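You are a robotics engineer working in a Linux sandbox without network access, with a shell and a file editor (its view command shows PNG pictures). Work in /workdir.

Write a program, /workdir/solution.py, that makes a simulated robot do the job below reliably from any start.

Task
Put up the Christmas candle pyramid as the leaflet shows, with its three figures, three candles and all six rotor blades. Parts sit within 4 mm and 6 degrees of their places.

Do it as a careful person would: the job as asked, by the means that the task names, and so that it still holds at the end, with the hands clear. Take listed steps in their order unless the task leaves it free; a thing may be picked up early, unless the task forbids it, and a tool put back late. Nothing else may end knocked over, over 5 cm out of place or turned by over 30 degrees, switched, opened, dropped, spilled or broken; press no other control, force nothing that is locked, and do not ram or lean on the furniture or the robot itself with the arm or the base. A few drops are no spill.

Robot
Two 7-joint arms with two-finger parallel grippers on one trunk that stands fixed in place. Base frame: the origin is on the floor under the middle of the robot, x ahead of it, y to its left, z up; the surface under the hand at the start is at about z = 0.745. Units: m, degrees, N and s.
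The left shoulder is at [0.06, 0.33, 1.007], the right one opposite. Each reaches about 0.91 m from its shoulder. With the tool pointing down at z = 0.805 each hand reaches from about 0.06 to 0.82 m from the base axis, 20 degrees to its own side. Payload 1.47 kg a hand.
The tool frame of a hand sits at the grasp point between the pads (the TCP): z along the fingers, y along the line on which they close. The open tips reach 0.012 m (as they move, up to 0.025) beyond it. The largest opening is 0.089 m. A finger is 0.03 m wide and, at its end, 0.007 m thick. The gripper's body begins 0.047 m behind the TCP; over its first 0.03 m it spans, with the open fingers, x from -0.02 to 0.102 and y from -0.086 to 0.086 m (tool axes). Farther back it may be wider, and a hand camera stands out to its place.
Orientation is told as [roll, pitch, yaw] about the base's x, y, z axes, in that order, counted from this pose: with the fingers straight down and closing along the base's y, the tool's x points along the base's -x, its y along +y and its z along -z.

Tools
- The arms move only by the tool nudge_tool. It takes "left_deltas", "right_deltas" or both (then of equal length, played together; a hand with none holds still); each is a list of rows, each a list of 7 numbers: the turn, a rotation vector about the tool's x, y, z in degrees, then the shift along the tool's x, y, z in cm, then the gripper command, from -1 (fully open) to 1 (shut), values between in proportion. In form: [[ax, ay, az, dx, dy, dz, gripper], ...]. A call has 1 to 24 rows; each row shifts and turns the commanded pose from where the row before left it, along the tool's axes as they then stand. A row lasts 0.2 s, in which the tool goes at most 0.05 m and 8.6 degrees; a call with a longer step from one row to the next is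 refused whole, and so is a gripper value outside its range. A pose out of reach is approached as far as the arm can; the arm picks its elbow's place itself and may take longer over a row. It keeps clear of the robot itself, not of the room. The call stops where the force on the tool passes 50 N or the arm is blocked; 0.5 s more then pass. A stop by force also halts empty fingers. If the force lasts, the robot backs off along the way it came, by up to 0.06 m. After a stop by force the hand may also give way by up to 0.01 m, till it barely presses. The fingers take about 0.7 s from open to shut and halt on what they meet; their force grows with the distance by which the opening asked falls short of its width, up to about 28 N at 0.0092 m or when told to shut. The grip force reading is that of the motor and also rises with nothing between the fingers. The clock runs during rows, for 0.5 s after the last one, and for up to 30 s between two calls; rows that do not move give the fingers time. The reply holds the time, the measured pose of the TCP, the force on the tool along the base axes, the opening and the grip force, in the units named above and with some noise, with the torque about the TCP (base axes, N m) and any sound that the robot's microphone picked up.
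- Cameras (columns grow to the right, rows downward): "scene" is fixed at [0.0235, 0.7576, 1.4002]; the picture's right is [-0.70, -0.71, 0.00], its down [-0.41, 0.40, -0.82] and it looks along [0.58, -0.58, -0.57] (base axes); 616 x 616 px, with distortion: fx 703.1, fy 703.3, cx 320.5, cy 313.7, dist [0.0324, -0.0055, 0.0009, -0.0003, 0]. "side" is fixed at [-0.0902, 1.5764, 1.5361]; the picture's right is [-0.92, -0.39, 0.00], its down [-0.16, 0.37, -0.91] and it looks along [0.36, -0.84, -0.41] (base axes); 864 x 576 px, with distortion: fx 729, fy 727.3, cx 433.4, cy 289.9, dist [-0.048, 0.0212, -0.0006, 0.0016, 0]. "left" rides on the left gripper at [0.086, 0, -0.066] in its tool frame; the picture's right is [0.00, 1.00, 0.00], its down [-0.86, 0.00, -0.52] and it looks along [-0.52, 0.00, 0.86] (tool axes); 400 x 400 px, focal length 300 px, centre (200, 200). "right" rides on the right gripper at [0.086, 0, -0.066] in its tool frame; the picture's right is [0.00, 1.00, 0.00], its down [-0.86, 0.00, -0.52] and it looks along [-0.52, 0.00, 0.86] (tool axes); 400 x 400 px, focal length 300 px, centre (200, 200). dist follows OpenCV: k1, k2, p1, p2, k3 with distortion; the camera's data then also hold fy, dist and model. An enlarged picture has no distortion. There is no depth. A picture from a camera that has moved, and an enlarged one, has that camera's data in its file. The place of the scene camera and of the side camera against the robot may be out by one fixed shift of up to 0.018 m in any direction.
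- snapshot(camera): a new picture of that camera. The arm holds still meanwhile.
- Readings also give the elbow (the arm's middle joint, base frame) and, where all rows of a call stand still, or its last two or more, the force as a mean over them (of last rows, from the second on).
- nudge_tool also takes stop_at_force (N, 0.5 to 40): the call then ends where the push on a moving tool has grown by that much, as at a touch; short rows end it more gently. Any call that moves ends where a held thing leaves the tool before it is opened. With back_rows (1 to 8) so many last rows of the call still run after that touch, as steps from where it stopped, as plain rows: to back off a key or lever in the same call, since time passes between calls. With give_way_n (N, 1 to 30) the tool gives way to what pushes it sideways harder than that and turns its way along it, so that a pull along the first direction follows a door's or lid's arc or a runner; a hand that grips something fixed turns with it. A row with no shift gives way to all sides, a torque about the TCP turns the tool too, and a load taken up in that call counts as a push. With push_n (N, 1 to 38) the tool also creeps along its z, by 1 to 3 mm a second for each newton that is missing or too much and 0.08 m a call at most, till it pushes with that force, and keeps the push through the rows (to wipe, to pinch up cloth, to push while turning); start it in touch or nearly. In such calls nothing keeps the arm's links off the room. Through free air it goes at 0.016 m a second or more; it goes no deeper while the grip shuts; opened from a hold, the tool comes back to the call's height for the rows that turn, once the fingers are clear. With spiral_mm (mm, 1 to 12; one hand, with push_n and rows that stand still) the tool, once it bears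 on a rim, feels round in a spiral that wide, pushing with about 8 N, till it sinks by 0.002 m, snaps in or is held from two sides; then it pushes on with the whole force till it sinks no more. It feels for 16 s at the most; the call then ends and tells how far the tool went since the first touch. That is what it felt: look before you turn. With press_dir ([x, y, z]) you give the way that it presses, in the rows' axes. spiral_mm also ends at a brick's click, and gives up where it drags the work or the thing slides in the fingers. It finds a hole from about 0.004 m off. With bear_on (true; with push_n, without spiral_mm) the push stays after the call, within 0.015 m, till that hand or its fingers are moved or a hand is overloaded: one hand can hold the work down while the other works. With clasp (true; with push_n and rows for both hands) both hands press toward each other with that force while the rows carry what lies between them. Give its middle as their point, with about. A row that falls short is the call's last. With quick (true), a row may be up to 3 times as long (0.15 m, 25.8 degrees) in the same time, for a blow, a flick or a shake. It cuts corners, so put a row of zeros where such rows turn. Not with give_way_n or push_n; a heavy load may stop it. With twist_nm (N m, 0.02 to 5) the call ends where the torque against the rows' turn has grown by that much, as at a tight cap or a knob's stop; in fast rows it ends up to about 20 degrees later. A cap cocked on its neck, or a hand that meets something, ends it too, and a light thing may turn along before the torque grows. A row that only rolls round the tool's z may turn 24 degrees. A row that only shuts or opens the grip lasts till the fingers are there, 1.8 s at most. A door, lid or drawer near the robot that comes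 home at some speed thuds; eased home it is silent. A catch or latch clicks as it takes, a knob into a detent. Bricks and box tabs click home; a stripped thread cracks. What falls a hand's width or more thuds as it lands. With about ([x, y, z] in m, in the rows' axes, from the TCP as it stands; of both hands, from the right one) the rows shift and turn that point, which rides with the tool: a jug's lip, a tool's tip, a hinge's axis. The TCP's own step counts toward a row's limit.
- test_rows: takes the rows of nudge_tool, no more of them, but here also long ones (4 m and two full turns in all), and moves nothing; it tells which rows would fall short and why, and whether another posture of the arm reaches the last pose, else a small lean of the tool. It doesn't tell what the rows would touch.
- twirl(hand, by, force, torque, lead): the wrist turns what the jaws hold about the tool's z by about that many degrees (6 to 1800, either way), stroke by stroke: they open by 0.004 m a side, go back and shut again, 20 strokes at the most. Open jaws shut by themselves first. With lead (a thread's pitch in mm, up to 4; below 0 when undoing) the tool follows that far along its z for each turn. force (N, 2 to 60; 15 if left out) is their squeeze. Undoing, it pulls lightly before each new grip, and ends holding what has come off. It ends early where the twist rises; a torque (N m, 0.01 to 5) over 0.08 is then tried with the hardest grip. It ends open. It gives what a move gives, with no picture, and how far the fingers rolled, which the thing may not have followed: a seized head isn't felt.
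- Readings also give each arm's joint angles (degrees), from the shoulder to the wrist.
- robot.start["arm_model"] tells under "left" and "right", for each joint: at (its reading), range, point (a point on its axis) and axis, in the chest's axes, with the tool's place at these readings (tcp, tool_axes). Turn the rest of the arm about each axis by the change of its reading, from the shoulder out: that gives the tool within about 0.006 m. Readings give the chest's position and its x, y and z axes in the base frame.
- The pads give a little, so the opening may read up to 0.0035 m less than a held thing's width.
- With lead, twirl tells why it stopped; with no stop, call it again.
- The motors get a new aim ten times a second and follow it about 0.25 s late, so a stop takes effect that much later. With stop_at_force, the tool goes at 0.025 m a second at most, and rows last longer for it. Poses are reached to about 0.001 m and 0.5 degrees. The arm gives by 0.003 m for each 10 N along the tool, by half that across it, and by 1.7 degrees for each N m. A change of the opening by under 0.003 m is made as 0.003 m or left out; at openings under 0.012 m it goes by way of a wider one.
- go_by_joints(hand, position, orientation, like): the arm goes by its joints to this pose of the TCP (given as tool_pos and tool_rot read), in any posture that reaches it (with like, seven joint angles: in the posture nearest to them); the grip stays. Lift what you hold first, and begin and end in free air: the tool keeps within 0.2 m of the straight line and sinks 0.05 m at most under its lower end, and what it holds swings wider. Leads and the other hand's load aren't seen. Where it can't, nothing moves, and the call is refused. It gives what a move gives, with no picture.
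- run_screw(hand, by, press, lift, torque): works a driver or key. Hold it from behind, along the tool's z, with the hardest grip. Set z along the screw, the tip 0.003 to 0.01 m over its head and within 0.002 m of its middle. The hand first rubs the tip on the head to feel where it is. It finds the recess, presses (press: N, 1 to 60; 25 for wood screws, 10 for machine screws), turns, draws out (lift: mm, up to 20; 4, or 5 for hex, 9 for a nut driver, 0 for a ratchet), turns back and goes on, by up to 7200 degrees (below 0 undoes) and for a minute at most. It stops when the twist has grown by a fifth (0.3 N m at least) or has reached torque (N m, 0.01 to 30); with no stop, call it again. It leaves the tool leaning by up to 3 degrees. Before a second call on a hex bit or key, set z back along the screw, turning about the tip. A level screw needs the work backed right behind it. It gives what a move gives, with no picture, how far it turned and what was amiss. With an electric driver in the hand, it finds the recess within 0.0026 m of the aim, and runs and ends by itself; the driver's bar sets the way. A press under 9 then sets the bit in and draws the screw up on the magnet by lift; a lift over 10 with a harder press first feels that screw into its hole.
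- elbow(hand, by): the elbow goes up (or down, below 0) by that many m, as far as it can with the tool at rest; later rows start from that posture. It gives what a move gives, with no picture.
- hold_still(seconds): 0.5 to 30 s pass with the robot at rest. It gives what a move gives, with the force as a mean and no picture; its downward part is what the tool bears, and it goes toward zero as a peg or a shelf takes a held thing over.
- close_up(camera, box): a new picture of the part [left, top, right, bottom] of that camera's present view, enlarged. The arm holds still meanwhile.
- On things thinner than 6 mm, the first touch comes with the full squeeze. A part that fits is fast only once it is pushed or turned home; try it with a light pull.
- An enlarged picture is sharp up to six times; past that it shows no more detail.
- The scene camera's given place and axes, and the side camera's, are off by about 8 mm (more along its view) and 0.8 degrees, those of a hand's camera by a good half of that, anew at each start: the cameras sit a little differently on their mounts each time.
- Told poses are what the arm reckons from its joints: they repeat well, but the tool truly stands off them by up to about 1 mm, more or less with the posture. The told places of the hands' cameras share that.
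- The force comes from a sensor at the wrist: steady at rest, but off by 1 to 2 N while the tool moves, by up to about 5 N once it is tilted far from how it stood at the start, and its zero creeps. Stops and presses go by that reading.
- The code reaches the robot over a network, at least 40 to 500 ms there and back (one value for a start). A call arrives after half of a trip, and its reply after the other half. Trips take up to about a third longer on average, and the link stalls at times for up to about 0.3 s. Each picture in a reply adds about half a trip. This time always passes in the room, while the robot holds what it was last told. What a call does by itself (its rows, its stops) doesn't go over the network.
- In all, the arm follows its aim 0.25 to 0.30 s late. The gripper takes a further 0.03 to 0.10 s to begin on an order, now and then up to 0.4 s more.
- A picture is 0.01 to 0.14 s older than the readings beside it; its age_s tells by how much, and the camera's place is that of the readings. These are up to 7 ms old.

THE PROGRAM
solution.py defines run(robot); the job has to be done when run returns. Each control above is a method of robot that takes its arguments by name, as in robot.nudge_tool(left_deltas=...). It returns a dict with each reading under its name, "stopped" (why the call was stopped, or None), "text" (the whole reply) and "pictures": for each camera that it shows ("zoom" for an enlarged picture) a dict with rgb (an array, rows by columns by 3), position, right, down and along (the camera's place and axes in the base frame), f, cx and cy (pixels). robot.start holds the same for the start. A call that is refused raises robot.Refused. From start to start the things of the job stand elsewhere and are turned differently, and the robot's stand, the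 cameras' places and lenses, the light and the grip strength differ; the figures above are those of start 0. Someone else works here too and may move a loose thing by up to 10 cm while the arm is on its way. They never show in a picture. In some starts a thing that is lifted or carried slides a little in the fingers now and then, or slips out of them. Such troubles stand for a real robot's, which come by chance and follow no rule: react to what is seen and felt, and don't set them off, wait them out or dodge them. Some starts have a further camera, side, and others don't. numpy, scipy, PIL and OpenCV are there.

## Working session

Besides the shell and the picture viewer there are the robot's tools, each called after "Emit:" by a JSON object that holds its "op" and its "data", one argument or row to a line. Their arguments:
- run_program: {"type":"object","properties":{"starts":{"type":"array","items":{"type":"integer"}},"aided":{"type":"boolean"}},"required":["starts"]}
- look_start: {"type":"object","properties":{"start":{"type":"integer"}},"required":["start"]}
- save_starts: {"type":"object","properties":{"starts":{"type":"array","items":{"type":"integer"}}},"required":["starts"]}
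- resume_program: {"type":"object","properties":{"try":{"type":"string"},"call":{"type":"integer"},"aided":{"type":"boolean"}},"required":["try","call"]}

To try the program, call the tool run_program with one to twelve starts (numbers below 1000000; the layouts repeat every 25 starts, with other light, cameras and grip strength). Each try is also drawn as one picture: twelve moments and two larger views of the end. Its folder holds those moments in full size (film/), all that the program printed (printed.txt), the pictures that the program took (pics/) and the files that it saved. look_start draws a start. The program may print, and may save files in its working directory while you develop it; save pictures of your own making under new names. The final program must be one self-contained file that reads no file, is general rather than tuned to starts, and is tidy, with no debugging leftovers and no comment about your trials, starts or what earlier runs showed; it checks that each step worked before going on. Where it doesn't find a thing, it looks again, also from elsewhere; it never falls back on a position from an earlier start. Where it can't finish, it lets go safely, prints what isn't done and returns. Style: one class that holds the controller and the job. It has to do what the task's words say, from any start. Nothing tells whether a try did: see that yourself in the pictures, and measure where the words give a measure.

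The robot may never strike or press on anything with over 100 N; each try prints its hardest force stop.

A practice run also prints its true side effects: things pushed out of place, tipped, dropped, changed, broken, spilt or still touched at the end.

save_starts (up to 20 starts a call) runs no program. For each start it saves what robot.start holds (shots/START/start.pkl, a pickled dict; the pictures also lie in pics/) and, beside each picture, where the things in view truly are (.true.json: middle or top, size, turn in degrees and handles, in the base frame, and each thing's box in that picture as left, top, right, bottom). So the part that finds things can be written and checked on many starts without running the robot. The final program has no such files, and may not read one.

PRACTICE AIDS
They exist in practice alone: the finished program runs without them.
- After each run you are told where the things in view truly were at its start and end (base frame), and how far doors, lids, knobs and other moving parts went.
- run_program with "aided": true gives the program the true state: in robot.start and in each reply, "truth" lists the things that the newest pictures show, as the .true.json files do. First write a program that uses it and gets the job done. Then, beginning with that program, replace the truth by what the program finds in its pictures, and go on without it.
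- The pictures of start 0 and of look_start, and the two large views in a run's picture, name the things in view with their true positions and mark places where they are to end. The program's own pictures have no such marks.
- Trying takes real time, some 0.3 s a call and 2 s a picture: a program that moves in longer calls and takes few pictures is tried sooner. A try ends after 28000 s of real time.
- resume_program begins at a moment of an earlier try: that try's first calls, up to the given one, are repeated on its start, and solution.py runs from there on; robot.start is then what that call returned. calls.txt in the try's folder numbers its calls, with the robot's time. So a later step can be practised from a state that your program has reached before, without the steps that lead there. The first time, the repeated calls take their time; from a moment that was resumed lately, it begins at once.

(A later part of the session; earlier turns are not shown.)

```bash
cd /workdir && cat src/a_geo.py src/b_parts.py
```

```text
"""Puts up the candle pyramid in the leaflet's order, guided by the two hand cameras."""
from contextlib import suppress
from itertools import product
from types import SimpleNamespace as Record

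import cv2
import numpy as np
from scipy.spatial.transform import Rotation

MM = 1e-3
UP = np.array([0.0, 0.0, 1.0])
TABLE = 0.745
HANDS = ("left", "right")


# ---------------------------------------------------------------- poses (4 x 4 matrices)

def shift(x=0.0, y=0.0, z=0.0):
    pose = np.eye(4)
    pose[:3, 3] = x, y, z
    return pose


def turn(axis, degrees):
    pose = np.eye(4)
    pose[:3, :3] = Rotation.from_rotvec(np.radians(degrees) * np.eye(3)["xyz".index(axis)]).as_matrix()
    return pose


def screw(step):
    """The pose made of a shift (first three numbers) and a rotation vector (last three)."""
    pose = shift(*step[:3])
    pose[:3, :3] = Rotation.from_rotvec(step[3:]).as_matrix()
    return pose


def spun(point, degrees):
    """A turn about the upright through a point."""
    return shift(*point) @ turn("z", degrees) @ shift(*-point)


def inverse(pose):
    return np.linalg.inv(pose)


def apply(pose, points):
    return points @ np.swapaxes(pose[..., :3, :3], -1, -2) + (
        pose[:3, 3] if pose.ndim == 2 else pose[..., None, :3, 3])


def norm(vectors):
    return np.linalg.norm(vectors, axis=-1)


def unit(vectors):
    return vectors / np.maximum(norm(vectors), 1e-12)[..., None]


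def angle_between(a, b):
    return np.degrees(np.arccos(np.clip(np.sum(unit(a) * unit(b), -1), -1, 1)))


def heading(vector):
    return np.degrees(np.arctan2(vector[..., 1], vector[..., 0]))


def polar(radius, degrees):
    return radius * np.array([np.cos(np.radians(degrees)), np.sin(np.radians(degrees)), 0.0])


# ---------------------------------------------------------------- solids (given in mm)

def distance_field(outline):
    """Signed distance to a plane polygon, as a function of two coordinate arrays."""
    cell = max(0.06 * MM, np.ptp(outline, axis=0).max() / 700)
    low = outline.min(0) - 12 * MM
    size = np.ceil((outline.max(0) + 12 * MM - low) / cell).astype(int)
    inside = np.zeros(size[::-1], np.uint8)
    cv2.fillPoly(inside, [np.round((outline - low) / cell * 16).astype(np.int32)], 1, shift=4)
    field = cell * (cv2.distanceTransform(1 - inside, cv2.DIST_L2, 5)
                    - np.maximum(cv2.distanceTransform(inside, cv2.DIST_L2, 5) - 1, 0))

    def distance(a, b):
        i, j = (a - low[0]) / cell, (b - low[1]) / cell
        near_i, near_j = np.clip(i, 0, size[0] - 1), np.clip(j, 0, size[1] - 1)
        return (field[(near_j + 0.5).astype(int), (near_i + 0.5).astype(int)]
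                + cell * np.maximum(np.abs(i - near_i), np.abs(j - near_j)))
    return distance


def along(a, b, spacing):
    count = max(1, int(round(norm(b - a) / spacing)))
    return a + (b - a) * ((np.arange(count) + 0.5) / count)[:, None]


def edge_rows(points, tangent, face_a, face_b):
    """Edge samples: place, direction and the two faces' normals (zero for a sharp edge)."""
    rows = np.stack(np.broadcast_arrays(points, tangent, face_a, face_b), -2).reshape(-1, 4, 3).copy()
    rows[angle_between(rows[:, 2], rows[:, 3]) > 32, 2:] = 0
    return rows


def lathe(profile, colour, pose=np.eye(4), spacing=MM):
    """A turned solid; its profile of (radius, height) runs from the axis round the outside back to it."""
    profile = np.array(profile, float) * MM
    field = distance_field(np.vstack([profile, profile[::-1] * [-1, 1]]))
    ways = unit(np.diff(profile, axis=0))
    normals = ways[:, ::-1] * [1, -1]

    def sweep(flat, angles):
        flat = np.reshape(flat, (-1, 1, 2))
        return np.stack(np.broadcast_arrays(flat[..., 0] * np.cos(angles), flat[..., 0] * np.sin(angles),
                                            flat[..., 1]), -1)

    def ring(radius, gap):
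        return np.linspace(0, 2 * np.pi, max(8, int(2 * np.pi * radius / gap)), endpoint=False)

    edges, skin, meridians = [], [], np.radians(np.arange(0, 360, 6.0))
    for i, (a, b) in enumerate(zip(profile, profile[1:])):
        if i:
            angles = ring(a[0], spacing)
            edges.append(edge_rows(sweep(a, angles), sweep([1, 0], angles + np.pi / 2),
                                   sweep(normals[i - 1], angles), sweep(normals[i], angles)))
        if abs(normals[i, 0]) > 0.1:
            edges.append(edge_rows(sweep(along(a, b, spacing), meridians), sweep(ways[i], meridians),
                                   sweep(normals[i], meridians - np.radians(3)),
                                   sweep(normals[i], meridians + np.radians(3))))
        skin += [sweep(p, ring(p[0], 2 * spacing))[0] for p in np.vstack([a, along(a, b, 2 * spacing)])]
    return solid(edges, skin, lambda p: field(np.hypot(p[..., 0], p[..., 1]), p[..., 2]), colour, pose)


def prism(outline, low, high, colour, pose=np.eye(4), spacing=MM):
    """A counter-clockwise outline, drawn out along z."""
    field = distance_field(np.array(outline, float) * MM)
    corners = np.pad(np.array(outline, float) * MM, ((0, 0), (0, 1)))
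    low, high = low * MM, high * MM
    ways = unit(np.roll(corners, -1, 0) - corners)
    normals = np.cross(ways, UP)
    edges, skin = [], []
    for i, (a, b) in enumerate(zip(corners, np.roll(corners, -1, 0))):
        for z, face in ((low, -UP), (high, UP)):
            edges.append(edge_rows(along(a, b, spacing) + z * UP, ways[i], normals[i], face))
        edges.append(edge_rows(along(a + low * UP, a + high * UP, spacing), UP, normals[i - 1], normals[i]))
        skin += [np.vstack([a, along(a, b, 2 * spacing)]) + z * UP
                 for z in np.linspace(low, high, 2 + int((high - low) / (2.5 * spacing)))]
    x, y = np.meshgrid(*[np.arange(a, b, 2 * spacing) for a, b in zip(corners.min(0)[:2], corners.max(0))])
    x, y = x[field(x, y) < 0], y[field(x, y) < 0]
    skin += [np.stack([x, y, np.full_like(x, z)], -1) for z in (low, high)]

    def distance(p):
        flat, tall = field(p[..., 0], p[..., 1]), np.maximum(low - p[..., 2], p[..., 2] - high)
        return np.hypot(np.maximum(flat, 0), np.maximum(tall, 0)) + np.minimum(np.maximum(flat, tall), 0)
    return solid(edges, skin, distance, colour, pose)


def solid(edges, skin, distance, colour, pose):
    edges, back = np.vstack(edges) @ pose[:3, :3].T, inverse(pose)
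    edges[:, 0] += pose[:3, 3]
    return Record(edges=edges, skin=apply(pose, np.vstack(skin)), colour=colour,
                  distance=lambda p: distance(apply(back, p)))


def rounded(corners, radii):
    """An outline with its corners rounded off."""
    corners, outline = np.array(corners, float), []
    for a, b, c, radius in zip(np.roll(corners, 1, 0), corners, np.roll(corners, -1, 0), radii):
        back, on = unit(a - b), unit(c - b)
        half = np.radians(angle_between(back, on)) / 2
        middle = b + unit(back + on) * radius / np.sin(half)
        first = heading(b + back * radius / np.tan(half) - middle)
        outline += [middle + polar(radius, first + step)[:2]
                    for step in np.linspace(0, 180 - 2 * np.degrees(half), 6)] if radius else [b]
    return outline


def box(x0, x1, y0, y1):
    return [(x0, y0), (x1, y0), (x1, y1), (x0, y1)]


def body(solids, holes=()):
    """Solids joined into one rigid body, less its holes."""
    def distance(p):
        depth = np.min([s.distance(p) for s in solids], 0)
        return np.max([depth] + [-h.distance(p) for h in holes], 0)

    edges = np.vstack([s.edges for s in (*solids, *holes)])
    skin = np.vstack([s.skin for s in solids])
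    colours = np.concatenate([[s.colour] * len(s.skin) for s in solids])
    bare = np.abs(distance(skin)) < 0.3 * MM
    middle = (skin.min(0) + skin.max(0)) / 2
    return Record(edges=edges[np.abs(distance(edges[:, 0])) < 0.3 * MM], skin=skin[bare], colours=colours[bare],
                  distance=distance, middle=middle, half=skin.max(0) - middle, radius=norm(skin - middle).max())


def thinned(points, cell):
    return points[np.unique(np.round(points / cell), axis=0, return_index=True)[1]]


# ---------------------------------------------------------------- pictures

def project(view, points):
    local = apply(inverse(view.pose), points)
    return view.f * local[..., :2] / np.maximum(local[..., 2:], 1e-3) + view.centre


def sample(image, pixels):
    """Interpolated image values at an array of (column, row)."""
    flat = pixels.reshape(-1, 2).astype(np.float32)
    grid = np.resize(flat, (-(-len(flat) // 1024), 1024, 2))
    values = cv2.remap(image, grid, None, cv2.INTER_LINEAR, borderMode=cv2.BORDER_REPLICATE)
    return values.reshape(-1, *image.shape[2:])[:len(flat)].reshape(pixels.shape[:-1] + image.shape[2:])


def framed(view, pixels, margin=2):
    return np.all((pixels > margin) & (pixels < np.array(view.rgb.shape[1::-1]) - 1 - margin), -1)


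def hidden(points, eye, bodies):
    """Which points the (shape, pose) bodies hide from the eye."""
    covered = np.zeros(len(points), bool)
    for shape, pose in bodies:
        start, end = apply(inverse(pose), points), apply(inverse(pose), eye)
        way = unit(end - start)
        nearest = np.sum((shape.middle - start) * way, 1)
        chord = np.sqrt(np.maximum(shape.radius ** 2 - norm(start + nearest[:, None] * way - shape.middle) ** 2, 0))
        gone, last = np.maximum(nearest - chord, 0.8 * MM), np.minimum(nearest + chord, norm(end - start))
        live = np.flatnonzero(~covered & (gone < last))
        while len(live):
            depth = shape.distance(start[live] + gone[live, None] * way[live])
            covered[live] = depth < -0.1 * MM
            gone[live] += np.maximum(depth, 0.8 * MM)
            live = live[~covered[live] & (gone[live] < last[live])]
    return covered


def visible_edges(view, shape, pose, others, most):
    """Points and directions of the edges of a body that the view should show."""
    eye = view.pose[:3, 3]
    sight = apply(inverse(pose), eye) - shape.edges[:, 0]
    edges = shape.edges[np.sum(shape.edges[:, 2] * sight, 1) * np.sum(shape.edges[:, 3] * sight, 1) <= 0]
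    points, ways = apply(pose, edges[:, 0]), edges[:, 1] @ pose[:3, :3].T
    # Edges that run away from the camera are foreshortened, and thinned out to match.
    luck = np.random.default_rng(0).random(len(points))
    keep = np.flatnonzero(framed(view, project(view, points))
                          & (luck < 1.2 * norm(np.cross(ways, unit(eye - points)))))
    keep = keep[np.linspace(0, len(keep) - 1, min(len(keep), most)).astype(int)]
    keep = keep[~hidden(points[keep], eye, [(shape, pose), *view.hand, *view.load, *others])]
    return points[keep], ways[keep]


def edge_strength(view, pixels, normals, reach):
    """How clearly an edge runs through each pixel offset along each normal (0 to 1)."""
    offsets = np.arange(-reach - 1, reach + 1.01, 0.5)
    lines = pixels[:, None] + offsets[:, None] * normals[:, None]
    aside = (normals[:, ::-1] * [1.5, -1.5])[:, None]
    left, middle, right = (sample(view.tone, lines + k * aside) for k in (-1, 0, 1))
    across = norm((left + middle + right)[:, 4:] - (left + middle + right)[:, :-4]) / 3
    strength = np.maximum(across - norm(left - right)[:, 2:-2], 0)
    around = cv2.dilate(across, np.ones((1, 5), np.uint8))
    clear = strength ** 2 / (strength ** 2 + 0.05 ** 2)
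    return clear * (across / np.maximum(around, 1e-6)) ** 12 * framed(view, lines[:, 2:-2], 0)


def fit(sights, pose, spread, frame=None, others=(), search=True):
    """Moves a rigid group until its edges lie on those in the pictures.

    sights lists (view, shape, the shape's pose in the group). spread tells how far the group may be
    off, along and about the axes of frame (mm, degrees). Returns the pose and the share of its edges
    that the pictures confirm.
    """
    if frame is None and sights:
        frame = shift(*apply(pose @ sights[0][2], sights[0][1].middle))
    scale = np.r_[np.multiply(spread[:3], MM), np.radians(spread[3:])]
    start, total, support, count = pose, np.zeros(6), 0.0, 0
    for stage, widths in enumerate(((2.5, 1.8, 1.3), (1.8, 1.3, 1.0, 0.8), (1.0, 0.8, 0.8))):
        slopes, tables = [], []
        for view, shape, offset in sights:
            points, ways = visible_edges(view, shape, pose @ offset, others, 500)
            if len(points):
                pixels = project(view, points)
                normals = unit(project(view, points + 1e-4 * ways) - pixels)[:, ::-1] * [1, -1]
                moved = [apply(frame @ screw(step) @ inverse(frame), points) for step in np.diag(scale) / 100]
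                slopes.append(np.stack([np.sum((project(view, p) - pixels) * normals, 1) for p in moved], 1) * 100)
                tables.append((view, pixels, normals))
        count = sum(map(len, slopes))
        if count < 25:
            return start, 0.0
        slope = np.vstack(slopes)
        reach = int(np.clip(2 * np.percentile(norm(slope), 80), 6, 90)) if search and not stage else 6
        table = np.vstack([edge_strength(*entry, reach) for entry in tables])
        offsets = np.arange(-reach, reach + 0.01, 0.5)
        step = best_guess(table, slope, reach) if search and not stage else np.zeros(6)
        for width in np.repeat(widths, 2):
            pull = table * np.exp(-0.5 * ((offsets - (slope @ step)[:, None]) / width) ** 2)
            mass = pull.sum(1)
            weighted = slope.T * (mass / (mass + 0.5) / (12 * width ** 2))
            step = np.linalg.solve(weighted @ slope + np.eye(6),
                                   weighted @ (pull @ offsets / np.maximum(mass, 1e-9)) - total)
        total += step
        pose = frame @ screw(step * scale) @ inverse(frame) @ pose
        support = (table * (np.abs(offsets - (slope @ step)[:, None]) < 1.1)).max(1).mean()
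    return pose, support * min(1.0, count / 80)


def best_guess(table, slope, reach):
    """A random search, coarse to fine, for the step that puts most edges on strong ones."""
    luck = np.random.default_rng(0)
    some = np.linspace(0, len(table) - 1, min(len(table), 220)).astype(int)
    table, slope = table[some], slope[some]
    best, scatter = np.zeros((1, 6)), 1.0
    axes, gains = np.linalg.svd(slope / np.sqrt(len(slope)), full_matrices=False)[:0:-1]
    for width in np.geomspace(max(reach / 9, 1.5), 1.2, 5):
        size = 2 * int(width * 1.5) + 1
        smooth = cv2.GaussianBlur(cv2.dilate(table, np.ones((1, size), np.uint8)), (0, 0), width * 1.4, sigmaY=0.01)
        smooth = np.pad(smooth, ((0, 0), (1, 1)))
        noise = luck.normal(size=(4000, 6)) * (scatter if len(best) == 1 else np.minimum(0.6, 1.2 * width / (gains + 1e-9)))
        steps = np.vstack([best, best[luck.integers(len(best), size=len(noise))] + noise @ axes])
        columns = np.clip(2 * (steps @ slope.T + reach) + 1.5, 0, smooth.shape[1] - 1).astype(int)
        score = smooth[np.arange(len(smooth)), columns].mean(1) - 0.006 * np.sum(steps ** 2, 1)
        best = steps[np.argsort(-score)[:25]]
    return best[0]


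# ---------------------------------------------------------------- the kit (mm; z is up as each part ends)

def turned(outline, colour, pose=np.eye(4), spacing=MM):
    """A turned solid from the (radius, height) corners of its outside."""
    return lathe([(0, outline[0][1]), *outline, (0, outline[-1][1])], colour, pose, spacing)


def around(radius, height, count, first=0):
    return [turn("z", first + 360 * i / count) @ shift(radius * MM, 0, height * MM) for i in range(count)]


def tray(racks):
    rims = [(-135, -131, -130, 130), (131, 135, -130, 130), (-135, 135, -130, -126), (-135, 135, 126, 130)]
    return body([prism(box(-134, 134, -129, 129), 0, 6, "blue", spacing=3 * MM),
                 *[prism(box(*rim), 5, 9.5, "pale", spacing=2 * MM) for rim in rims],
                 *[prism(box(*rack[:4]), 5, rack[4], "pale", spacing=2 * MM) for rack in racks]])


FIGURE_FOOT = turned([(2.2, 0), (3, 0.8), (3, 8), (9, 8.01), (9, 11)], "pale")
SHAPES = {
    "plinth": body(
        [turned([(94.9, 0), (94.9, 16)], "dark", spacing=2 * MM),
         turned([(11, 15), (11, 18), (4, 18.01), (4, 25.8), (2.8, 27)], "brass", spacing=0.6 * MM),
         *[turned([(15, 15), (15, 18), (9.6, 18.01), (9.6, 31), (8.4, 31), (7.3, 29.8), (7.3, 18)], "brass", place,
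                  0.6 * MM) for place in around(77, 0, 3)]],
        [turned([(4.2, 4), (4.2, 15.1), (5.1, 16), (5.11, 17)], "", place, 0.6 * MM) for place in around(66, 0, 3, 60)]),
    "turntable": body(
        [turned([(48, 0), (48, 11), (11, 11.01), (11, 34), (6.4, 34), (5.2, 32.8), (5.2, 14)], "pale")],
        [turned([(3.25, 2), (3.25, 10.2), (4.1, 11), (4.11, 12)], "", place, 0.5 * MM) for place in around(32, 0, 3)]),
    "fir": body([FIGURE_FOOT, turned([(3.6, 10), (3.6, 16.1), (13.45, 16.11), (7, 28.8), (12, 28.81), (7, 41.5),
                                      (9.15, 41.51), (0.8, 60)], "green")]),
    "snowman": body([FIGURE_FOOT,
                     turned([(6, 10.8), (10, 13), (11.95, 16.3), (11.95, 25.8), (10.4, 28.8), (6.5, 31.3), (6.5, 34),
                             (9, 36.4), (9, 43), (7.3, 45.8), (5, 47)], "white"),
                     turned([(6.8, 31.2), (8.4, 32.5), (6.8, 33.9)], "red"),
                     turned([(9.45, 46.7), (9.45, 48.2), (5.9, 48.21), (6.45, 58)], "black")]),
    "candle": body([turned([(6.2, 0), (7, 0.8), (7, 51.8), (4, 54.8)], "red"), turned([(0.7, 54), (0.7, 60.5)], "white")]),
    "pillar": body([turned([(3.1, 0), (4, 0.9), (4, 10), (7, 10.01), (7, 23), (5, 25.8), (7, 29.5), (5.4, 33.5), (6.6, 51),
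                            (7, 72), (5.4, 94), (7, 98), (5, 101.7), (7, 104.5), (7, 117), (4, 117.01), (4, 126.1),
                            (3.1, 127)], "pale")]),
    "shaft": body([turned([(4, 0), (5, 1), (5, 111.5), (4.3, 112.2)], "dark"),
                   turned([(2.5, 111), (2.5, 122.2), (1.3, 123.4)], "steel", spacing=0.5 * MM)]),
    "yoke": body([turned([(15, 0), (15, 8)], "dark"), *[turned([(11, 0), (11, 8)], "dark", end) for end in around(66, 0, 3)],
                  *[prism(box(9, 61, -7.8, 7.8), 0, 8, "dark", arm) for arm in around(0, 0, 3)]],
                 [turned([(radius - 0.9, -1), (radius, 0), (radius, 8), (radius - 0.9, 9)], "", place, 0.6 * MM)
                  for radius, place in [(5.9, np.eye(4))] + [(4.5, end) for end in around(66, 0, 3)]]),
    "hub": body([turned([(28, 0), (28, 14), (6, 14.01), (4.9, 26), (7.9, 30), (7.9, 37), (2, 47)], "red")],
                [prism(box(-4.2, 4.2, -2.75, 2.75), -14, 0, "", slot, 0.5 * MM) for slot in around(18, 14, 6)]),
    "blade": body([prism(rounded([(24, -10.1), (96, -23.1), (96, 23.1), (24, 10.1)], [3, 12.2, 12.2, 3]), -1.05, 1.05,
                         "pale", shift(0, 0, 5.2 * MM) @ turn("x", 32)),
                   prism(box(-4.5, 29.5, -4.4, 4.4), 0, 10.3, "pale", spacing=0.5 * MM),
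                   prism(box(-3.95, 3.95, -2.4, 2.4), -11, 0.5, "pale", spacing=0.5 * MM)]),
    "frame tray": tray([(85, 115.5, -116, 116, 18)]),
    "blade tray": tray([(-117.6, -89.7, -120, 120, 15.5), (-49.6, 114.4, 96.2, 121.8, 20), (-49.6, 114.4, -26.3, -1.3, 20)]),
    "leaflet": body([prism(box(0, 2, -210.5, 210.5), 0, 313, "white", shift(0, 0, 3 * MM) @ turn("y", 29.5), 3 * MM)]),
}
```

```bash
cd /workdir && cat src/c_arm.py src/d_grip.py
```

```text
# ---------------------------------------------------------------- arms and hands

TOOL_DOWN = np.diag([-1.0, 1.0, -1.0, 1.0])
WIDEST = 88.8 * MM
CAMERA = shift(0.086, 0, -0.066) @ turn("y", -31.1) @ turn("z", 90)
FINGER = body([prism(rounded(box(-14.66, 14.66, -38.3, -1), [2.83] * 4), 0.09, 2.5, "black"),
               prism(rounded(box(-16.08, 16.08, -39.73, 0), [0, 0, 3.68, 3.68]), 2, 7, "black"),
               prism(rounded(box(-8, 8, -50, -6.52), [0, 0, 7.9, 7.9]), 6, 14, "black")])
FINGER_POINTS = thinned(np.vstack([FINGER.edges[:, 0], thinned(FINGER.skin, 6 * MM)]), 3 * MM)
# Balls (x, y, z, radius in mm, tool axes) round the gripper's body, its rear box and its camera.
HAND_BALLS = MM * np.array(
    [(x, y, -54, 9) for x in (-14, 23) for y in range(-40, 41, 16)]
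    + [(4, y, -72, 27) for y in (-25, 0, 25)] + [(2, y, -100, 35) for y in (-17, 17)]
    + [(0, y, -130, 38) for y in (-10, 10)] + [(0, 0, -165, 45), (0, 0, -205, 48), (0, 0, -250, 50)]
    + [(-43, y, z, 17) for y in (-7, 7) for z in (-91, -108)]
    + [(92, 0, -81, 22), (70, 0, -100, 10), (52, 0, -112, 12)])


def tip_depth(gap):
    """How far the fingertips reach beyond the TCP at this opening."""
    return np.sqrt(0.055 ** 2 - (gap / 2 - 0.009) ** 2) - 0.0299


def finger_poses(gap):
    return [turn("z", side) @ shift(0, -gap / 2, tip_depth(gap)) @ turn("x", 90) for side in (0, 180)]


def hand_balls(gap):
    """Balls round the hand without its fingers."""
    root = np.array([0, gap / 2 + 0.011, tip_depth(gap) - 0.045, 0.011])
    knuckle = np.array([0, 0.049 + 0.43 * gap * (1.15 - 2.2 * gap), -0.044 - 3.0 * gap ** 2, 0.009])
    links = np.linspace(root, knuckle, 4)
    return np.vstack([HAND_BALLS, links, links * [1, -1, 1, 1]])


def hand_bodies(tool, gap):
    """The fingers and the rest of a hand, as (shape, pose) bodies that hide things."""
    balls = hand_balls(gap)
    rest = Record(distance=lambda p: np.min(norm(p[:, None] - balls[:, :3]) - balls[:, 3], 1), middle=-0.15 * UP, radius=0.16)
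    return [(FINGER, tool @ pose) for pose in finger_poses(gap)] + [(rest, tool)]


def whole_hand(gap):
    """Dots on the fingers, and balls with a margin round the rest of the hand."""
    return np.vstack([dots(apply(pose, FINGER_POINTS)) for pose in finger_poses(gap)] + [hand_balls(gap) + [0, 0, 0, 2 * MM]])


def hand_sketch(gap):
    """A few dots on the fingertips and a few balls on the body: the parts that mostly are in the way."""
    corners = MM * np.array([(x, y, z) for x, y in ((-15, -1.1), (0, 0), (15, -1.1)) for z in (0.1, 7)])
    balls = hand_balls(gap) + [0, 0, 0, 2 * MM]
    return np.vstack([dots(apply(pose, corners)) for pose in finger_poses(gap)]
                     + [balls[balls[:, 3] > 16 * MM], balls[-8::4], balls[-5::4]])


def leaning(azimuth, pitch):
    """The tool pointing down and, by pitch, toward azimuth, which is also the camera's side."""
    return turn("z", azimuth) @ turn("y", -pitch) @ turn("x", 180)


def arm_chain(start, hand):
    model = start["arm_model"][hand]
    chest, tool = shift(*start["chest position"]), shift(*model["tcp"])
    chest[:3, :3], tool[:3, :3] = np.transpose(start["chest axes"]), np.transpose(model["tool_axes"])
    limits = np.radians(model["range"]) + np.radians([6, -6])
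    limits[3] = np.radians([38, 165])
    return Record(rest=np.radians(model["at"]), low=limits[:, 0], high=limits[:, 1], tool=chest @ tool,
                  points=apply(chest, np.array(model["point"])), axes=unit(np.array(model["axis"])) @ chest[:3, :3].T)


def forward(arm, joints):
    """Tool poses, and the joints' places and axes, for rows of joint angles."""
    frame = np.tile(np.eye(4), (len(joints), 1, 1))
    places, axes = [], []
    for point, axis, angles in zip(arm.points, arm.axes, (joints - arm.rest).T[..., None, None]):
        places.append(frame[:, :3, :3] @ point + frame[:, :3, 3])
        axes.append(frame[:, :3, :3] @ axis)
        cross = np.cross(np.eye(3), axis)
        frame[:, :3, :3] = frame[:, :3, :3] @ (np.eye(3) + np.sin(angles) * cross + (1 - np.cos(angles)) * cross @ cross)
        frame[:, :3, 3] = places[-1] - frame[:, :3, :3] @ point
    return frame @ arm.tool, np.stack(places, 1), np.stack(axes, 1)


def first_guess(arm, poses):
    """Elbow-up joint angles that point the arm at the poses and turn the hand their way."""
    joints = np.tile(np.radians([0, 15, 0, 105, 0, 50, 0]), (len(poses), 1))
    wrists = poses[:, :3, 3] - 0.25 * poses[:, :3, 2]
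    joints[:, 0] = np.radians(heading(wrists - arm.points[0])) * arm.axes[0, 2]
    tools, _, axes = forward(arm, joints)
    change = np.swapaxes(tools[:, :3, :3], 1, 2) @ poses[:, :3, :3]
    twist = np.arctan2(change[:, 1, 0] - change[:, 0, 1], change[:, 0, 0] + change[:, 1, 1])
    joints[:, 6] = twist * np.sum(axes[:, 6] * tools[:, :3, 2], 1)
    return joints


def solve(arm, poses, seeds=None):
    """Joint angles for the poses, and how awkward each posture is (infinite where none is found)."""
    poses = np.reshape(poses, (-1, 4, 4))
    joints = first_guess(arm, poses) if seeds is None else np.array(np.broadcast_to(seeds, (len(poses), 7)))
    strain, freedom = np.full(len(poses), np.inf), np.array([1, 1, 0.35, 1, 1, 1, 1])
    live = np.flatnonzero(norm(poses[:, :3, 3] - 0.247 * poses[:, :3, 2] - arm.points[0]) < 0.72)
    for damping in np.geomspace(3e-3, 1e-5, 24):
        if not len(live):
            break
        tools, places, axes = forward(arm, joints[live])
        twist = Rotation.from_matrix(poses[live, :3, :3] @ np.swapaxes(tools[:, :3, :3], 1, 2)).as_rotvec()
        error = np.hstack([poses[live, :3, 3] - tools[:, :3, 3], 0.25 * twist])
        slopes = np.dstack([np.cross(axes, tools[:, None, :3, 3] - places), 0.25 * axes]) * freedom[:, None]
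        square = np.swapaxes(slopes, 1, 2) @ slopes
        there = norm(error) < 0.3 * MM
        room = np.minimum(joints[live] - arm.low, arm.high - joints[live])[there]
        strain[live[there]] = (np.sum(np.exp(-room / 0.15), 1) + 0.25 * np.sum(joints[live[there]][:, [2, 4]] ** 2, 1)
                               + 0.01 / np.sqrt(np.linalg.eigvalsh(square[there])[:, 0] + 1e-6))
        step = (slopes @ np.linalg.solve(square + damping * np.eye(6), error[..., None]))[~there, :, 0] * freedom
        live = live[~there]
        step *= 0.5 / np.maximum(np.abs(step).max(1, keepdims=True), 0.5)
        joints[live] = np.clip(joints[live] + step, arm.low, arm.high)
    return joints, strain


def link_balls(arm, joints):
    """Balls round the forearm and upper arm, for rows of joint angles."""
    _, places, axes = forward(arm, joints)
    shoulder, elbow, wrist = places[:, 0], places[:, 3], places[:, 4]
    back = axes[:, 4] * np.sign(np.sum(axes[:, 4] * (elbow - wrist), 1))[:, None]
    middles = [wrist + back * gone for gone in np.linspace(0, 0.3, 6)]
    middles += [elbow + (shoulder - elbow) * share for share in (0, 0.25, 0.5)]
    return np.pad(np.stack(middles, 1), ((0, 0), (0, 0), (0, 1)), constant_values=0.065)


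def carried(poses, balls):
    """Balls given in a frame, at each of that frame's poses."""
    middles = apply(poses, balls[..., :3])
    return np.concatenate([middles, np.broadcast_to(balls[..., 3:], middles.shape[:-1] + (1,))], -1)


def dots(points, radius=0.0):
    return np.pad(points, ((0, 0), (0, 1)), constant_values=radius)


def clearance(balls, things, horizon=0.03, table=True):
    """For each row of balls, the least gap to the table and to the things, up to horizon."""
    gaps = np.minimum(balls[..., 2] - balls[..., 3] - (TABLE if table else -np.inf), horizon)
    low = (balls[..., :3] - balls[..., 3:]).reshape(-1, 3).min(0, initial=np.inf)
    high = (balls[..., :3] + balls[..., 3:]).reshape(-1, 3).max(0, initial=-np.inf)
    for thing in things:
        middle, extent = apply(thing.pose, thing.shape.middle), np.abs(thing.pose[:3, :3]) @ thing.shape.half + horizon
        if np.any((middle + extent < low) | (middle - extent > high)):
            continue
        near = norm(balls[..., :3] - middle) - balls[..., 3] - thing.shape.radius < gaps
        local = apply(inverse(thing.pose), balls[near][:, :3])
        rough = norm(np.maximum(np.abs(local - thing.shape.middle) - thing.shape.half, 0)) - balls[near][:, 3]
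        close = rough < gaps[near]
        rough[close] = thing.shape.distance(local[close]) - balls[near][close, 3]
        gaps[near] = np.minimum(gaps[near], rough)
    return gaps.min(-1)


def mount_error(sights):
    """The displacement of the fingers as a hand camera sees them, and how well it is confirmed."""
    error, _ = max((fit(sights, shift(0, 0, depth * MM), (3, 3, 5, 0.5, 0.5, 0.5), CAMERA)
                    for depth in (0, -6, 6, -12, 12)), key=lambda result: result[1])
    error, _ = fit(sights, error, (2, 2, 3, 0.7, 0.7, 0.7), CAMERA)
    return fit(sights, error, (2, 2, 3, 1, 1, 1), CAMERA, search=False)


# ---------------------------------------------------------------- grips and seats

ORDER = (("turntable",), FIGURES, ("candle",), ("pillar",), ("shaft",), ("yoke",), ("hub",), ("blade",))


def seating(holder, places, depth, free=None):
    """What takes a part, its places there, and the heights above them at which it enters and is free (mm)."""
    return Record(holder=holder, places=places, depth=depth * MM, free=(free or depth) * MM)


SEATS = {"turntable": seating("plinth", around(0, 18, 1), 9),
         **dict.fromkeys(FIGURES, seating("turntable", around(32, 3, 3), 8)),
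         "candle": seating("plinth", around(77, 18, 3), 13), "pillar": seating("plinth", around(66, 6, 3, 60), 10),
         "shaft": seating("turntable", around(0, 14, 1), 20), "yoke": seating("plinth", around(0, 123, 1, 60), 10, 33),
         "hub": seating("shaft", around(0, 112.2, 1), 11), "blade": seating("hub", around(18, 14, 6), 11)}
# How far each holder may be from where it was last seen (mm along, and degrees about, x, y and z).
PLAY = {"plinth": (2, 2, 1.5, 0.3, 0.3, 1), "turntable": (2, 2, 1.5, 0.5, 0.5, 5), "shaft": (2, 2, 1.5, 1, 1, 1),
        "hub": (2, 2, 1.5, 3, 3, 5)}
LYING = {**dict.fromkeys(FIGURES, turn("y", 94)), **dict.fromkeys(RODS, turn("y", 90)), "blade": turn("y", 10) @ turn("x", -32)}
KEYED = ("yoke", "blade")
TIP = tip_depth(0.014)
PADS = shift(0, 0, TIP - 0.01)
BACK_OFF = shift(0, 0, -0.045)
LIFT = 0.03
SLACK = 4 * MM


def rod_grips(low, high, width):
    """Grips across a round part, with the pads on its band from low to high (mm)."""
    band, grips = np.linspace(low, high, 30)[:, None] * MM * UP, []
    for pitch, depth, aside in product(range(-135, 136, 15), (3.5, 5.5, 9, 14), (-12.5, -6.5, 0, 6.5, 12.5)):
        pose = shift(*band.mean(0)) @ leaning(0, pitch) @ shift(aside * MM, 0, depth * MM - TIP)
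        local = apply(inverse(pose), band) / MM
        inset = np.minimum(14.6 - np.abs(local[:, 0]), TIP / MM - 1 - local[:, 2])
        if inset.max() > (2.4 if high - low < 5 else 1.9):
            cost = 2 / min(inset.max(), 7) + 3 / (4 + (high - low) * np.mean(inset > 0)) + 0.01 * abs(aside)
            grips.append(Record(pose=pose, width=width * MM, cost=cost + min(((pitch - 25) / 65) ** 2, 2), exact=True))
    return grips


def bar_grips(first, last, height, width, places, floors, roll=0):
    """Grips with the pads' lower corners on the sides of a bar that runs along x (mm).

    A rolled grip holds the bar by its edges, which is good enough only for moving it aside.
    """
    face = MM * np.array(list(product(np.arange(first, last), [0], np.arange(0.5, height))))
    rolled = shift(0, 0, height / 2 * MM) @ turn("x", roll) @ shift(0, 0, -height / 2 * MM)
    across, grips = np.abs(rolled[1, 1:3]) @ [width, height] * MM, []
    for azimuth, pitch, x, z in product((0, 180), (-25, -15, 5, 15, 25, 35, 45, 55), places, floors):
        pose = shift(x * MM, 0, z * MM) @ leaning(azimuth, pitch) @ shift(np.sign(pitch) * 16 * MM, 0, -TIP)
        local = apply(inverse(pose), face)
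        area = np.sum((np.abs(local[:, 0]) < 14.6 * MM) & (local[:, 2] < TIP - MM))
        if area > 30:
            grips.append(Record(pose=rolled @ pose, width=across, exact=not roll,
                                cost=60 / area + ((pitch - 30) / 60) ** 2 + bool(roll)))
    return grips


def usable(kind, grips):
    """The grips in which only the pads touch the part."""
    part = [Record(shape=SHAPES[kind], pose=np.eye(4))]
    balls = carried(np.array([grip.pose for grip in grips]), whole_hand(grips[0].width + 3 * MM))
    return [grip for grip, gap in zip(grips, clearance(balls, part, table=False)) if gap > 1.1 * MM]


GRIPS = {kind: [grip for grips in sorts for grip in usable(kind, grips)] for kind, sorts in {
    "turntable": [rod_grips(17, 33, 22)], "fir": [rod_grips(15.5, 17.5, 26.9), rod_grips(28, 30, 24)],
    "snowman": [rod_grips(17, 25, 24), rod_grips(37, 47.5, 20)], "candle": [rod_grips(28, 50, 14)],
    "pillar": [rod_grips(97, 117, 14)], "shaft": [rod_grips(89, 111, 10)], "hub": [rod_grips(29.5, 37.5, 15.8)],
    "yoke": [bar_grips(15, 55, 8, 15.6, (22, 28, 34, 40, 46), (1.5,))],
    "blade": [bar_grips(-4, 23, 10.3, 8.8, range(-4, 23, 3), (-2, 1.5, 4)),
              *[bar_grips(-4, 23, 10.3, 8.8, (-4, 2, 8, 14, 20), (-1, 2), roll) for roll in (-30, 30, 60)]]}.items()}


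def spins(kind):
    """Turns about a part's own axis after which it looks, or serves, the same."""
    return np.array(around(0, 0, {"blade": 1, "yoke": 3}.get(kind, 24)))


def levelled(kind, pose):
    """The pose; that of a round part is spun about its axis until its y is level."""
    return pose @ turn("z", heading(pose[2, :2])) if kind not in KEYED and abs(pose[2, 2]) < 0.95 else pose


def tilt(pose):
    return angle_between(pose[:3, 2], UP)


def twist(a, b):
    """The turn from one pose to another, as a rotation vector in the first one's axes."""
    return Rotation.from_matrix(a[:3, :3].T @ b[..., :3, :3]).as_rotvec()


def squeeze(gaps):
    """A cost for passing things this closely; infinite where it would mean touching them."""
    return np.where(gaps > MM, 1.5 * np.exp(-np.maximum(gaps - MM, 0) / (3 * MM)), np.inf)
```

```bash
cd /workdir && cat src/d_find.py
```

```text
# ---------------------------------------------------------------- finding things

# Ranges of (redness, yellowness, brightness) against the table's wood, in logarithmic units.
COLOURS = {
    "pale": [(-0.25, -0.055), (-0.12, 0.35), (-0.7, 9)], "dark": [(0.065, 0.25), (-0.25, 0.05), (-9, -0.1)],
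    "red": [(0.2, 9), (-9, 0.15), (-9, 9)], "green": [(-9, -0.35), (-0.04, 0.3), (-9, 9)],
    "blue": [(-0.2, 0.0), (-0.55, -0.25), (-9, 0.1)], "white": [(-0.07, 0.03), (-0.25, -0.12), (0.05, 9)],
    "black": [(-0.12, 0.03), (-0.35, -0.12), (-9, 0.1)], "brass": [(-9, 0.1), (0.25, 9), (-9, 9)],
    "steel": [(-0.2, 0.1), (-0.4, 0.1), (-9, 9)]}
SIGHT_LINES = np.array([polar(np.sqrt(1 - z * z), 137.508 * i) + z * UP
                        for i, z in enumerate(np.linspace(-0.99, 0.99, 120))])
PROBES = 128
FIXTURES = ("plinth", "frame tray", "blade tray", "leaflet")
KIT = dict.fromkeys(FIXTURES, 1) | {"turntable": 1, "hub": 1, "yoke": 1, "blade": 6, "candle": 3, "fir": 2, "snowman": 1,
                                    "pillar": 3, "shaft": 1}
RODS = ("candle", "pillar", "shaft")
FIGURES = ("snowman", "fir")
# The merit from which a find counts as sure; small and pale things show less of themselves.
SURE = dict.fromkeys(KIT, 0.14) | {"yoke": 0.12, "candle": 0.09, "fir": 0.1, "snowman": 0.09, "pillar": 0.06, "shaft": 0.125}
# The share of its edges that pictures must confirm for a thing to be there.
SEEN = 0.42
# The trays' racks: what they can hold, and where.
RACKS = [("frame tray", ("pillar", "shaft"), [shift(0.1003, y, 0.007) for y in np.linspace(-0.09, 0.09, 4)]),
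         ("blade tray", ("candle", *FIGURES), [shift(-0.104, y, 0.0065) for y in np.linspace(-0.1035, 0.1035, 6)]),
         ("blade tray", ("blade",), [shift(x, y, 0.0207) @ turn("z", -90) @ turn("y", 3) @ turn("x", -3)
                                     for x, y in product((-0.034, 0.032, 0.098), (-0.014, 0.108))])]
# Turns after which a thing looks much the same, but is the other way round.
TWINS = {kind: shift(0, 0, 2 * height * MM) @ turn("x", 180)
         for kind, height in (("blade", 5.2), ("candle", 27), ("shaft", 56))}


def make_view(rgb, pose, f, centre, tool, gap):
    """A picture with its camera, and the fingers and their load that hide part of it."""
    return Record(rgb=rgb, tone=cv2.GaussianBlur(np.log(rgb.astype(np.float32) + 25), (0, 0), 0.7), pose=pose, f=f,
                  centre=centre, tool=tool, gap=gap, hand=[(FINGER, tool @ side) for side in finger_poses(gap)], load=[])


def tints(view):
    red, green, blue = np.moveaxis(view.tone, -1, 0)
    return np.dstack([red - green - 0.65 * (green - blue), green - blue, (red + green + blue) / 3])


def table_tint(views):
    """The colour of the table's wood as a camera renders it."""
    values = np.vstack([tints(view)[::3, ::3].reshape(-1, 3) for view in views])
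    return np.median(values[(np.abs(values[:, 0] - 0.07) < 0.1) & (np.abs(values[:, 1] - 0.27) < 0.17)], 0)


def blank(mask, view, points):
    """Clears the part of a mask that the points enclose."""
    points = points[apply(inverse(view.pose), points)[:, 2] > 0.01]
    if len(points):
        cv2.fillConvexPoly(mask, cv2.convexHull(project(view, points).astype(np.int32)), 0)


def study(view, wood):
    """Gives a view its maps: colours, edges by direction (coarse to fine), and what the hand leaves free."""
    tint = tints(view) - wood
    colours = [np.exp(-0.5 * np.sum(((tint - np.clip(tint, *np.transpose(ranges))) / [0.025, 0.05, 0.15]) ** 2, -1))
               for ranges in COLOURS.values()]
    right, down = (cv2.Sobel(view.tone, cv2.CV_32F, *order) / 4 for order in ((1, 0), (0, 1)))
    slopes = [norm(right * np.sin(angle) - down * np.cos(angle)) for angle in np.arange(8) * np.pi / 8]
    peak = cv2.dilate(np.max(slopes, 0), np.ones((3, 3), np.uint8)) + 1e-6
    edges = []
    for across, lengthwise in zip(slopes, np.roll(slopes, 4, 0)):
        strength = np.maximum(across - 1.5 * lengthwise, 0) ** 2
        edges.append((strength / (strength + 0.06 ** 2) * (across / peak) ** 3).astype(np.float32))
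    levels = []
    for width in (4, 2, 1):
        wide = [cv2.GaussianBlur(cv2.dilate(e, np.ones((2 * width - 1,) * 2, np.uint8)), (0, 0), 0.6 * width)
                for e in edges]
        levels.append([e - 0.6 * cv2.GaussianBlur(e, (0, 0), 3 + 3 * width) for e in wide])
    free = np.ones(view.rgb.shape[:2], np.uint8)
    knuckles = hand_balls(view.gap)[len(HAND_BALLS):].reshape(2, -1, 4)
    for (_, pose), balls in zip(view.hand, knuckles[::-1]):
        rims = (balls[:, None, :3] + 1.4 * balls[:, None, 3:] * SIGHT_LINES).reshape(-1, 3)
        for points in (apply(pose, FINGER_POINTS), apply(view.tool, rims)):
            blank(free, view, points)
    for shape, pose in view.load:
        blank(free, view, apply(pose, shape.skin))
    free = cv2.erode(free, np.ones((7, 7), np.uint8), borderValue=0)
    view.maps = Record(colours=np.float32(colours), edges=np.float32(levels), free=free)


def explain(view, thing):
    """Takes the edges and the face of a known thing out of the search for others."""
    if thing.kind == "leaflet":
        blank(view.maps.free, view, apply(thing.pose, thing.shape.edges[:, 0]))
    points, ways = visible_edges(view, thing.shape, thing.pose, (), 3000)
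    pixels = project(view, points)
    bins = heading(project(view, points + MM * ways) - pixels) / 22.5
    height, width = view.maps.free.shape
    for direction in range(8):
        x, y = np.round(pixels[np.abs((bins - direction + 4) % 8 - 4) < 1.4]).astype(int).T
        away = np.ones((height, width), np.uint8)
        away[y, x] = 0
        away = cv2.distanceTransform(away, cv2.DIST_L2, 3) - (3 if "tray" in thing.kind else 0)
        for level, reach in zip(view.maps.edges, (5, 3.5, 2.5)):
            level[direction][away < reach] = 0
    for colour in set(thing.shape.colours):
        pixels = project(view, apply(thing.pose, thing.shape.skin[thing.shape.colours == colour]))
        x, y = np.round(pixels[framed(view, pixels)]).astype(int).T
        face = np.zeros((height, width), np.uint8)
        face[y, x] = 1
        chances = view.maps.colours[list(COLOURS).index(colour)]
        np.minimum(chances, 1 - 0.65 * cv2.dilate(face, np.ones((7, 7), np.uint8)), chances, casting="unsafe")


def main_colour(shape):
    names, counts = np.unique(shape.colours, return_counts=True)
    return names[np.argmax(counts)]


def probes(shape, lines):
    """Test points for each sight line: just outside the outline, on the faces, and on the edges (in pairs)."""
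    if not hasattr(shape, "probes"):
        shape.probes = np.full((len(SIGHT_LINES), 4, PROBES, 3), np.nan, np.float32)
        shape.labels = np.full((len(SIGHT_LINES), 2, PROBES), list(COLOURS).index(main_colour(shape)))
    luck, alone = np.random.default_rng(0), [(shape, np.eye(4))]
    for line in np.unique(lines[np.isnan(shape.probes[lines, 0, 0, 0])]):
        way = SIGHT_LINES[line]
        eye, edges = shape.middle + 2 * way, shape.edges
        weight = norm(np.cross(edges[:, 1], way)) * ((edges[:, 2] @ way) * (edges[:, 3] @ way) <= 0)
        edges = edges[luck.choice(len(edges), 3 * PROBES, p=weight / weight.sum())]
        halo = edges[:, 0] + unit(np.cross(edges[:, 1], way)) * luck.choice([-5 * MM, 5 * MM], (len(edges), 1))
        halo = halo[~hidden(halo - 2 * shape.radius * unit(eye - halo), eye, alone)]
        edges = edges[~hidden(edges[:, 0], eye, alone)]
        faces = luck.choice(len(shape.skin), 6 * PROBES)
        faces = faces[luck.random(len(faces)) < shape.distance(shape.skin[faces] + 1.5 * MM * way) / (1.5 * MM) + 0.02]
        faces = np.resize(faces[~hidden(shape.skin[faces], eye, alone)], PROBES)
        shape.probes[line] = [np.resize(points, (PROBES, 3))
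                              for points in (halo, shape.skin[faces], edges[:, 0], edges[:, 0] + MM * edges[:, 1])]
        shape.labels[line, 1] = [list(COLOURS).index(colour) for colour in shape.colours[faces]]
    return shape.probes, shape.labels


def likeness(shape, poses, views, level):
    """How well the views show the shape at each of the poses, by its outline and its colours."""
    count = PROBES >> (2 - level)
    sums, seen = np.zeros((2, len(poses), 3))
    middles = apply(poses, shape.middle[None])[:, 0]
    for view in views:
        sights, (height, width) = view.pose[:3, 3] - middles, view.maps.free.shape
        shown = np.flatnonzero(framed(view, project(view, middles), -view.f * shape.radius / norm(sights)[:, None]))
        for batch in np.array_split(shown, len(shown) // 3000 + 1):
            lines = np.argmax(np.sum(poses[batch, :3, :3] * sights[batch, :, None], 1) @ SIGHT_LINES.T, 1)
            points, labels = probes(shape, lines)
            points = apply(np.float32(inverse(view.pose) @ poses[batch]), points[lines, :, :count].reshape(-1, 4 * count, 3))
            x, y = (np.reshape(points[..., i] / points[..., 2] * float(view.f) + float(view.centre[i]), (-1, 4, count))
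                    for i in (0, 1))
            way = (np.arctan2(y[:, 3] - y[:, 2], x[:, 3] - x[:, 2]) * (8 / np.pi) + 8.5).astype(np.int32) & 7
            spot = (np.clip(y[:, :3] + 0.5, 0, height - 1).astype(np.int32) * width
                    + np.clip(x[:, :3] + 0.5, 0, width - 1).astype(np.int32))
            free = view.maps.free.take(spot)
            values = np.hstack([view.maps.colours.take(labels[lines, :, :count] * (height * width) + spot[:, :2]),
                                view.maps.edges[level].take(way[:, None] * (height * width) + spot[:, 2:])])
            sums[batch] += np.mean(values * free, 2)
            seen[batch] += np.mean(free, 2)
    halo, colour, edge = (sums / (seen + [0.01, 0.25, 0.25])).T
    return (edge + 0.06) * (colour + 0.25) * (1 - 0.7 * halo)


def resting_turns(kind, count, luck):
    """Random ways in which a thing of that kind may stand or lie."""
    roll, pitch, lies = np.zeros(count), np.zeros(count), luck.random(count) < 0.6
    if kind == "blade":
        roll[lies] = luck.choice([-32, -32, -32, 148, 58, -122], lies.sum()) + luck.normal(0, 12, lies.sum())
        pitch[lies] = luck.uniform(-8, 14, lies.sum())
    elif kind in FIGURES:
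        pitch[lies] = luck.uniform(60, 115, lies.sum())
    elif kind in RODS:
        pitch[lies] = luck.normal(90, 6, lies.sum())
    elif kind not in FIXTURES:
        pitch[lies] = (135 if kind == "hub" else 25) * luck.random(lies.sum()) ** 3
    poses = np.tile(np.eye(4), (count, 1, 1))
    poses[:, :3, :3] = Rotation.from_euler("xyz", np.c_[roll, pitch, luck.uniform(0, 360, count)], degrees=True).as_matrix()
    return poses


def plausibility(kind, poses):
    """A factor that marks down the tilts at which a thing seldom comes to rest."""
    tilt = angle_between(poses[..., :3, 2], UP)
    if kind == "blade":
        return np.where(tilt < 100, 1.0, 0.8)
    lying = (kind in FIGURES + RODS) & (tilt > 58) & (tilt < 120)
    return np.where((tilt < 9) | lying, 1.0, 0.65)


def lowest(shape, poses):
    """How far above the table the shape's lowest point is at each pose."""
    if not hasattr(shape, "hull"):
        shape.hull = shape.skin[np.unique(np.argmax(shape.skin @ np.vstack([SIGHT_LINES, -UP]).T, 0))]
    return (poses[..., 2, :3] @ shape.hull.T).min(-1) + poses[..., 2, 3] - TABLE


def first_poses(kind, views, count, luck):
    """Resting poses that put a point of the thing on a pixel of its colour, near an edge."""
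    shape, poses = SHAPES[kind], resting_turns(kind, count, luck)
    colour = main_colour(shape)
    weights = []
    for view in views:
        chance = view.maps.colours[list(COLOURS).index(colour)] ** 3
        # A patch far larger than the thing gets no more guesses than a patch of its size.
        size = int(4 * shape.radius * view.f / (view.pose[2, 3] - TABLE))
        weights.append(chance * view.maps.free * np.clip(view.maps.edges[0].max(0), 0.01, 0.3)
                       / (0.05 + cv2.blur(chance, (size, size))))
    weights = np.array(weights, float) + 1e-9
    index, y, x = np.unravel_index(luck.choice(weights.size, count, p=weights.ravel() / weights.sum()), weights.shape)
    poses[:, 2, 3] = (kind not in FIXTURES) * 30 * MM * luck.random(count) ** 3 - lowest(shape, poses)
    points = apply(poses, luck.choice(shape.skin[shape.colours == colour], (count, 1)))[:, 0]
    for i, view in enumerate(views):
        mine, eye = index == i, view.pose[:3, 3]
        rays = np.c_[(np.c_[x[mine], y[mine]] - view.centre) / view.f, np.ones(mine.sum())] @ view.pose[:3, :3].T
        poses[mine, :3, 3] += eye + rays * (points[mine, 2:] - eye[2]) / np.minimum(rays[:, 2:], -0.05) - points[mine]
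    return poses


def candidates(kind, views, centre, reach, luck):
    """The likeliest poses of things of one kind within reach of a centre, bred from random guesses."""
    shape = SHAPES[kind]
    poses = first_poses(kind, views, 30000, luck)
    tilts = 0.0 if kind in FIXTURES else 1.0
    for scatter, level, kept, brood in ((8, 0, 400, 16), (5, 0, 200, 24), (3.5, 0, 120, 30), (2.5, 1, 80, 40),
                                        (1.8, 1, 50, 50), (1.2, 1, 40, 60), (0.8, 2, 30, 60), (0, 2, 30, 0)):
        middles = apply(poses, shape.middle[None])[:, 0]
        lift = lowest(shape, poses)
        near = np.flatnonzero((norm((middles - centre)[:, :2]) < reach) & (lift > -4 * MM) & (lift < 35 * MM))
        poses, middles = poses[near], middles[near]
        scores = likeness(shape, poses, views, level) * plausibility(kind, poses)
        order = np.argsort(-scores)[:40 * kept]
        niches = np.c_[middles[order, :2] / (8 * MM + 0.1 * shape.radius), 1.6 * poses[order, :3, 2]]
        if kind == "blade" or kind in FIXTURES:
            niches = np.c_[niches, 1.6 * poses[order, :2, 0]]
        best = order[np.sort(np.unique(np.round(niches), axis=0, return_index=True)[1])[:kept]]
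        if not brood or not len(best):
            return poses[best]
        parents, pivots = np.repeat(poses[best], brood, 0), np.repeat(middles[best], brood, 0)
        steps = luck.normal(0, scatter * MM, (len(parents), 6)) * luck.uniform(0.3, 1.2, (len(parents), 1))
        steps *= [1, 1, 0.2 + 0.6 * tilts, tilts, tilts, 1]
        turns = Rotation.from_rotvec(steps[:, 3:] * 1.5 / shape.radius).as_matrix()
        parents[:, :3, :3] = turns @ parents[:, :3, :3]
        parents[:, :3, 3] = (turns @ (parents[:, :3, 3] - pivots)[..., None])[..., 0] + pivots + steps[:, :3]
        poses = np.vstack([poses[best], parents])


def overlap(shape, pose, things):
    """The share of a shape's surface that lies on or inside other things."""
    points = apply(pose, shape.skin[::len(shape.skin) // 300 + 1])
    return np.mean(clearance(dots(points)[:, None], things, 0.01, table=False) < 1.0 * MM)


def appraise(kind, pose, views, known):
    """The thing that the views show near a guessed pose, with the merit of the find."""
    shape, tilts = SHAPES[kind], 0.2 if kind in FIXTURES else 4
    sights = [(view, shape, np.eye(4)) for view in views
              if framed(view, project(view, apply(pose, shape.middle)), -view.f * shape.radius / 0.4)]
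    pose, support = fit(sights, pose, (2, 2, 3, tilts, tilts, 3),
                        others=[(thing.shape, thing.pose) for thing in known if thing.kind not in FIXTURES])
    return Record(kind=kind, shape=shape, pose=pose, parent=None, seat=None, failures=0, moves=0, spins=0,
                  merit=support * likeness(shape, pose[None], views, 2)[0] * plausibility(kind, pose))


def detect(kind, views, centre, reach, known, count, luck):
    """About count things of one kind that the views show apart from the known ones, the clearest first."""
    shape, found, tried = SHAPES[kind], [], []
    for pose in candidates(kind, views, centre, reach, luck):
        if len(tried) < 3 + 2 * count and overlap(shape, pose, known + tried) < 0.45:
            tried.append(appraise(kind, pose, views, known))
    tried.sort(key=lambda thing: -thing.merit)
    if kind in TWINS:
        tried += [appraise(kind, thing.pose @ TWINS[kind], views, known) for thing in tried[:count + 1]]
    for thing in sorted(tried, key=lambda thing: -thing.merit):
        if overlap(shape, thing.pose, known + found) < 0.45 and lowest(shape, thing.pose) > -5 * MM:
            found.append(thing)
    return found


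def in_racks(wanted, views, known):
    """Things of the wanted kinds that the views show in the racks of the known trays, the clearest first."""
    found = []
    for (holder, kinds, places), tray_seen in product(RACKS, known):
        for kind, place in product([kind for kind in kinds if kind in wanted], places if tray_seen.kind == holder else ()):
            thing = appraise(kind, tray_seen.pose @ place, views, known)
            off = inverse(tray_seen.pose @ place) @ thing.pose
            if thing.merit > 0.6 * SURE[kind] and norm(off[:3, 3]) < 6 * MM and angle_between(off[:3, 2], UP) < 8:
                found.append(thing)
    return sorted(found, key=lambda thing: -thing.merit)
```

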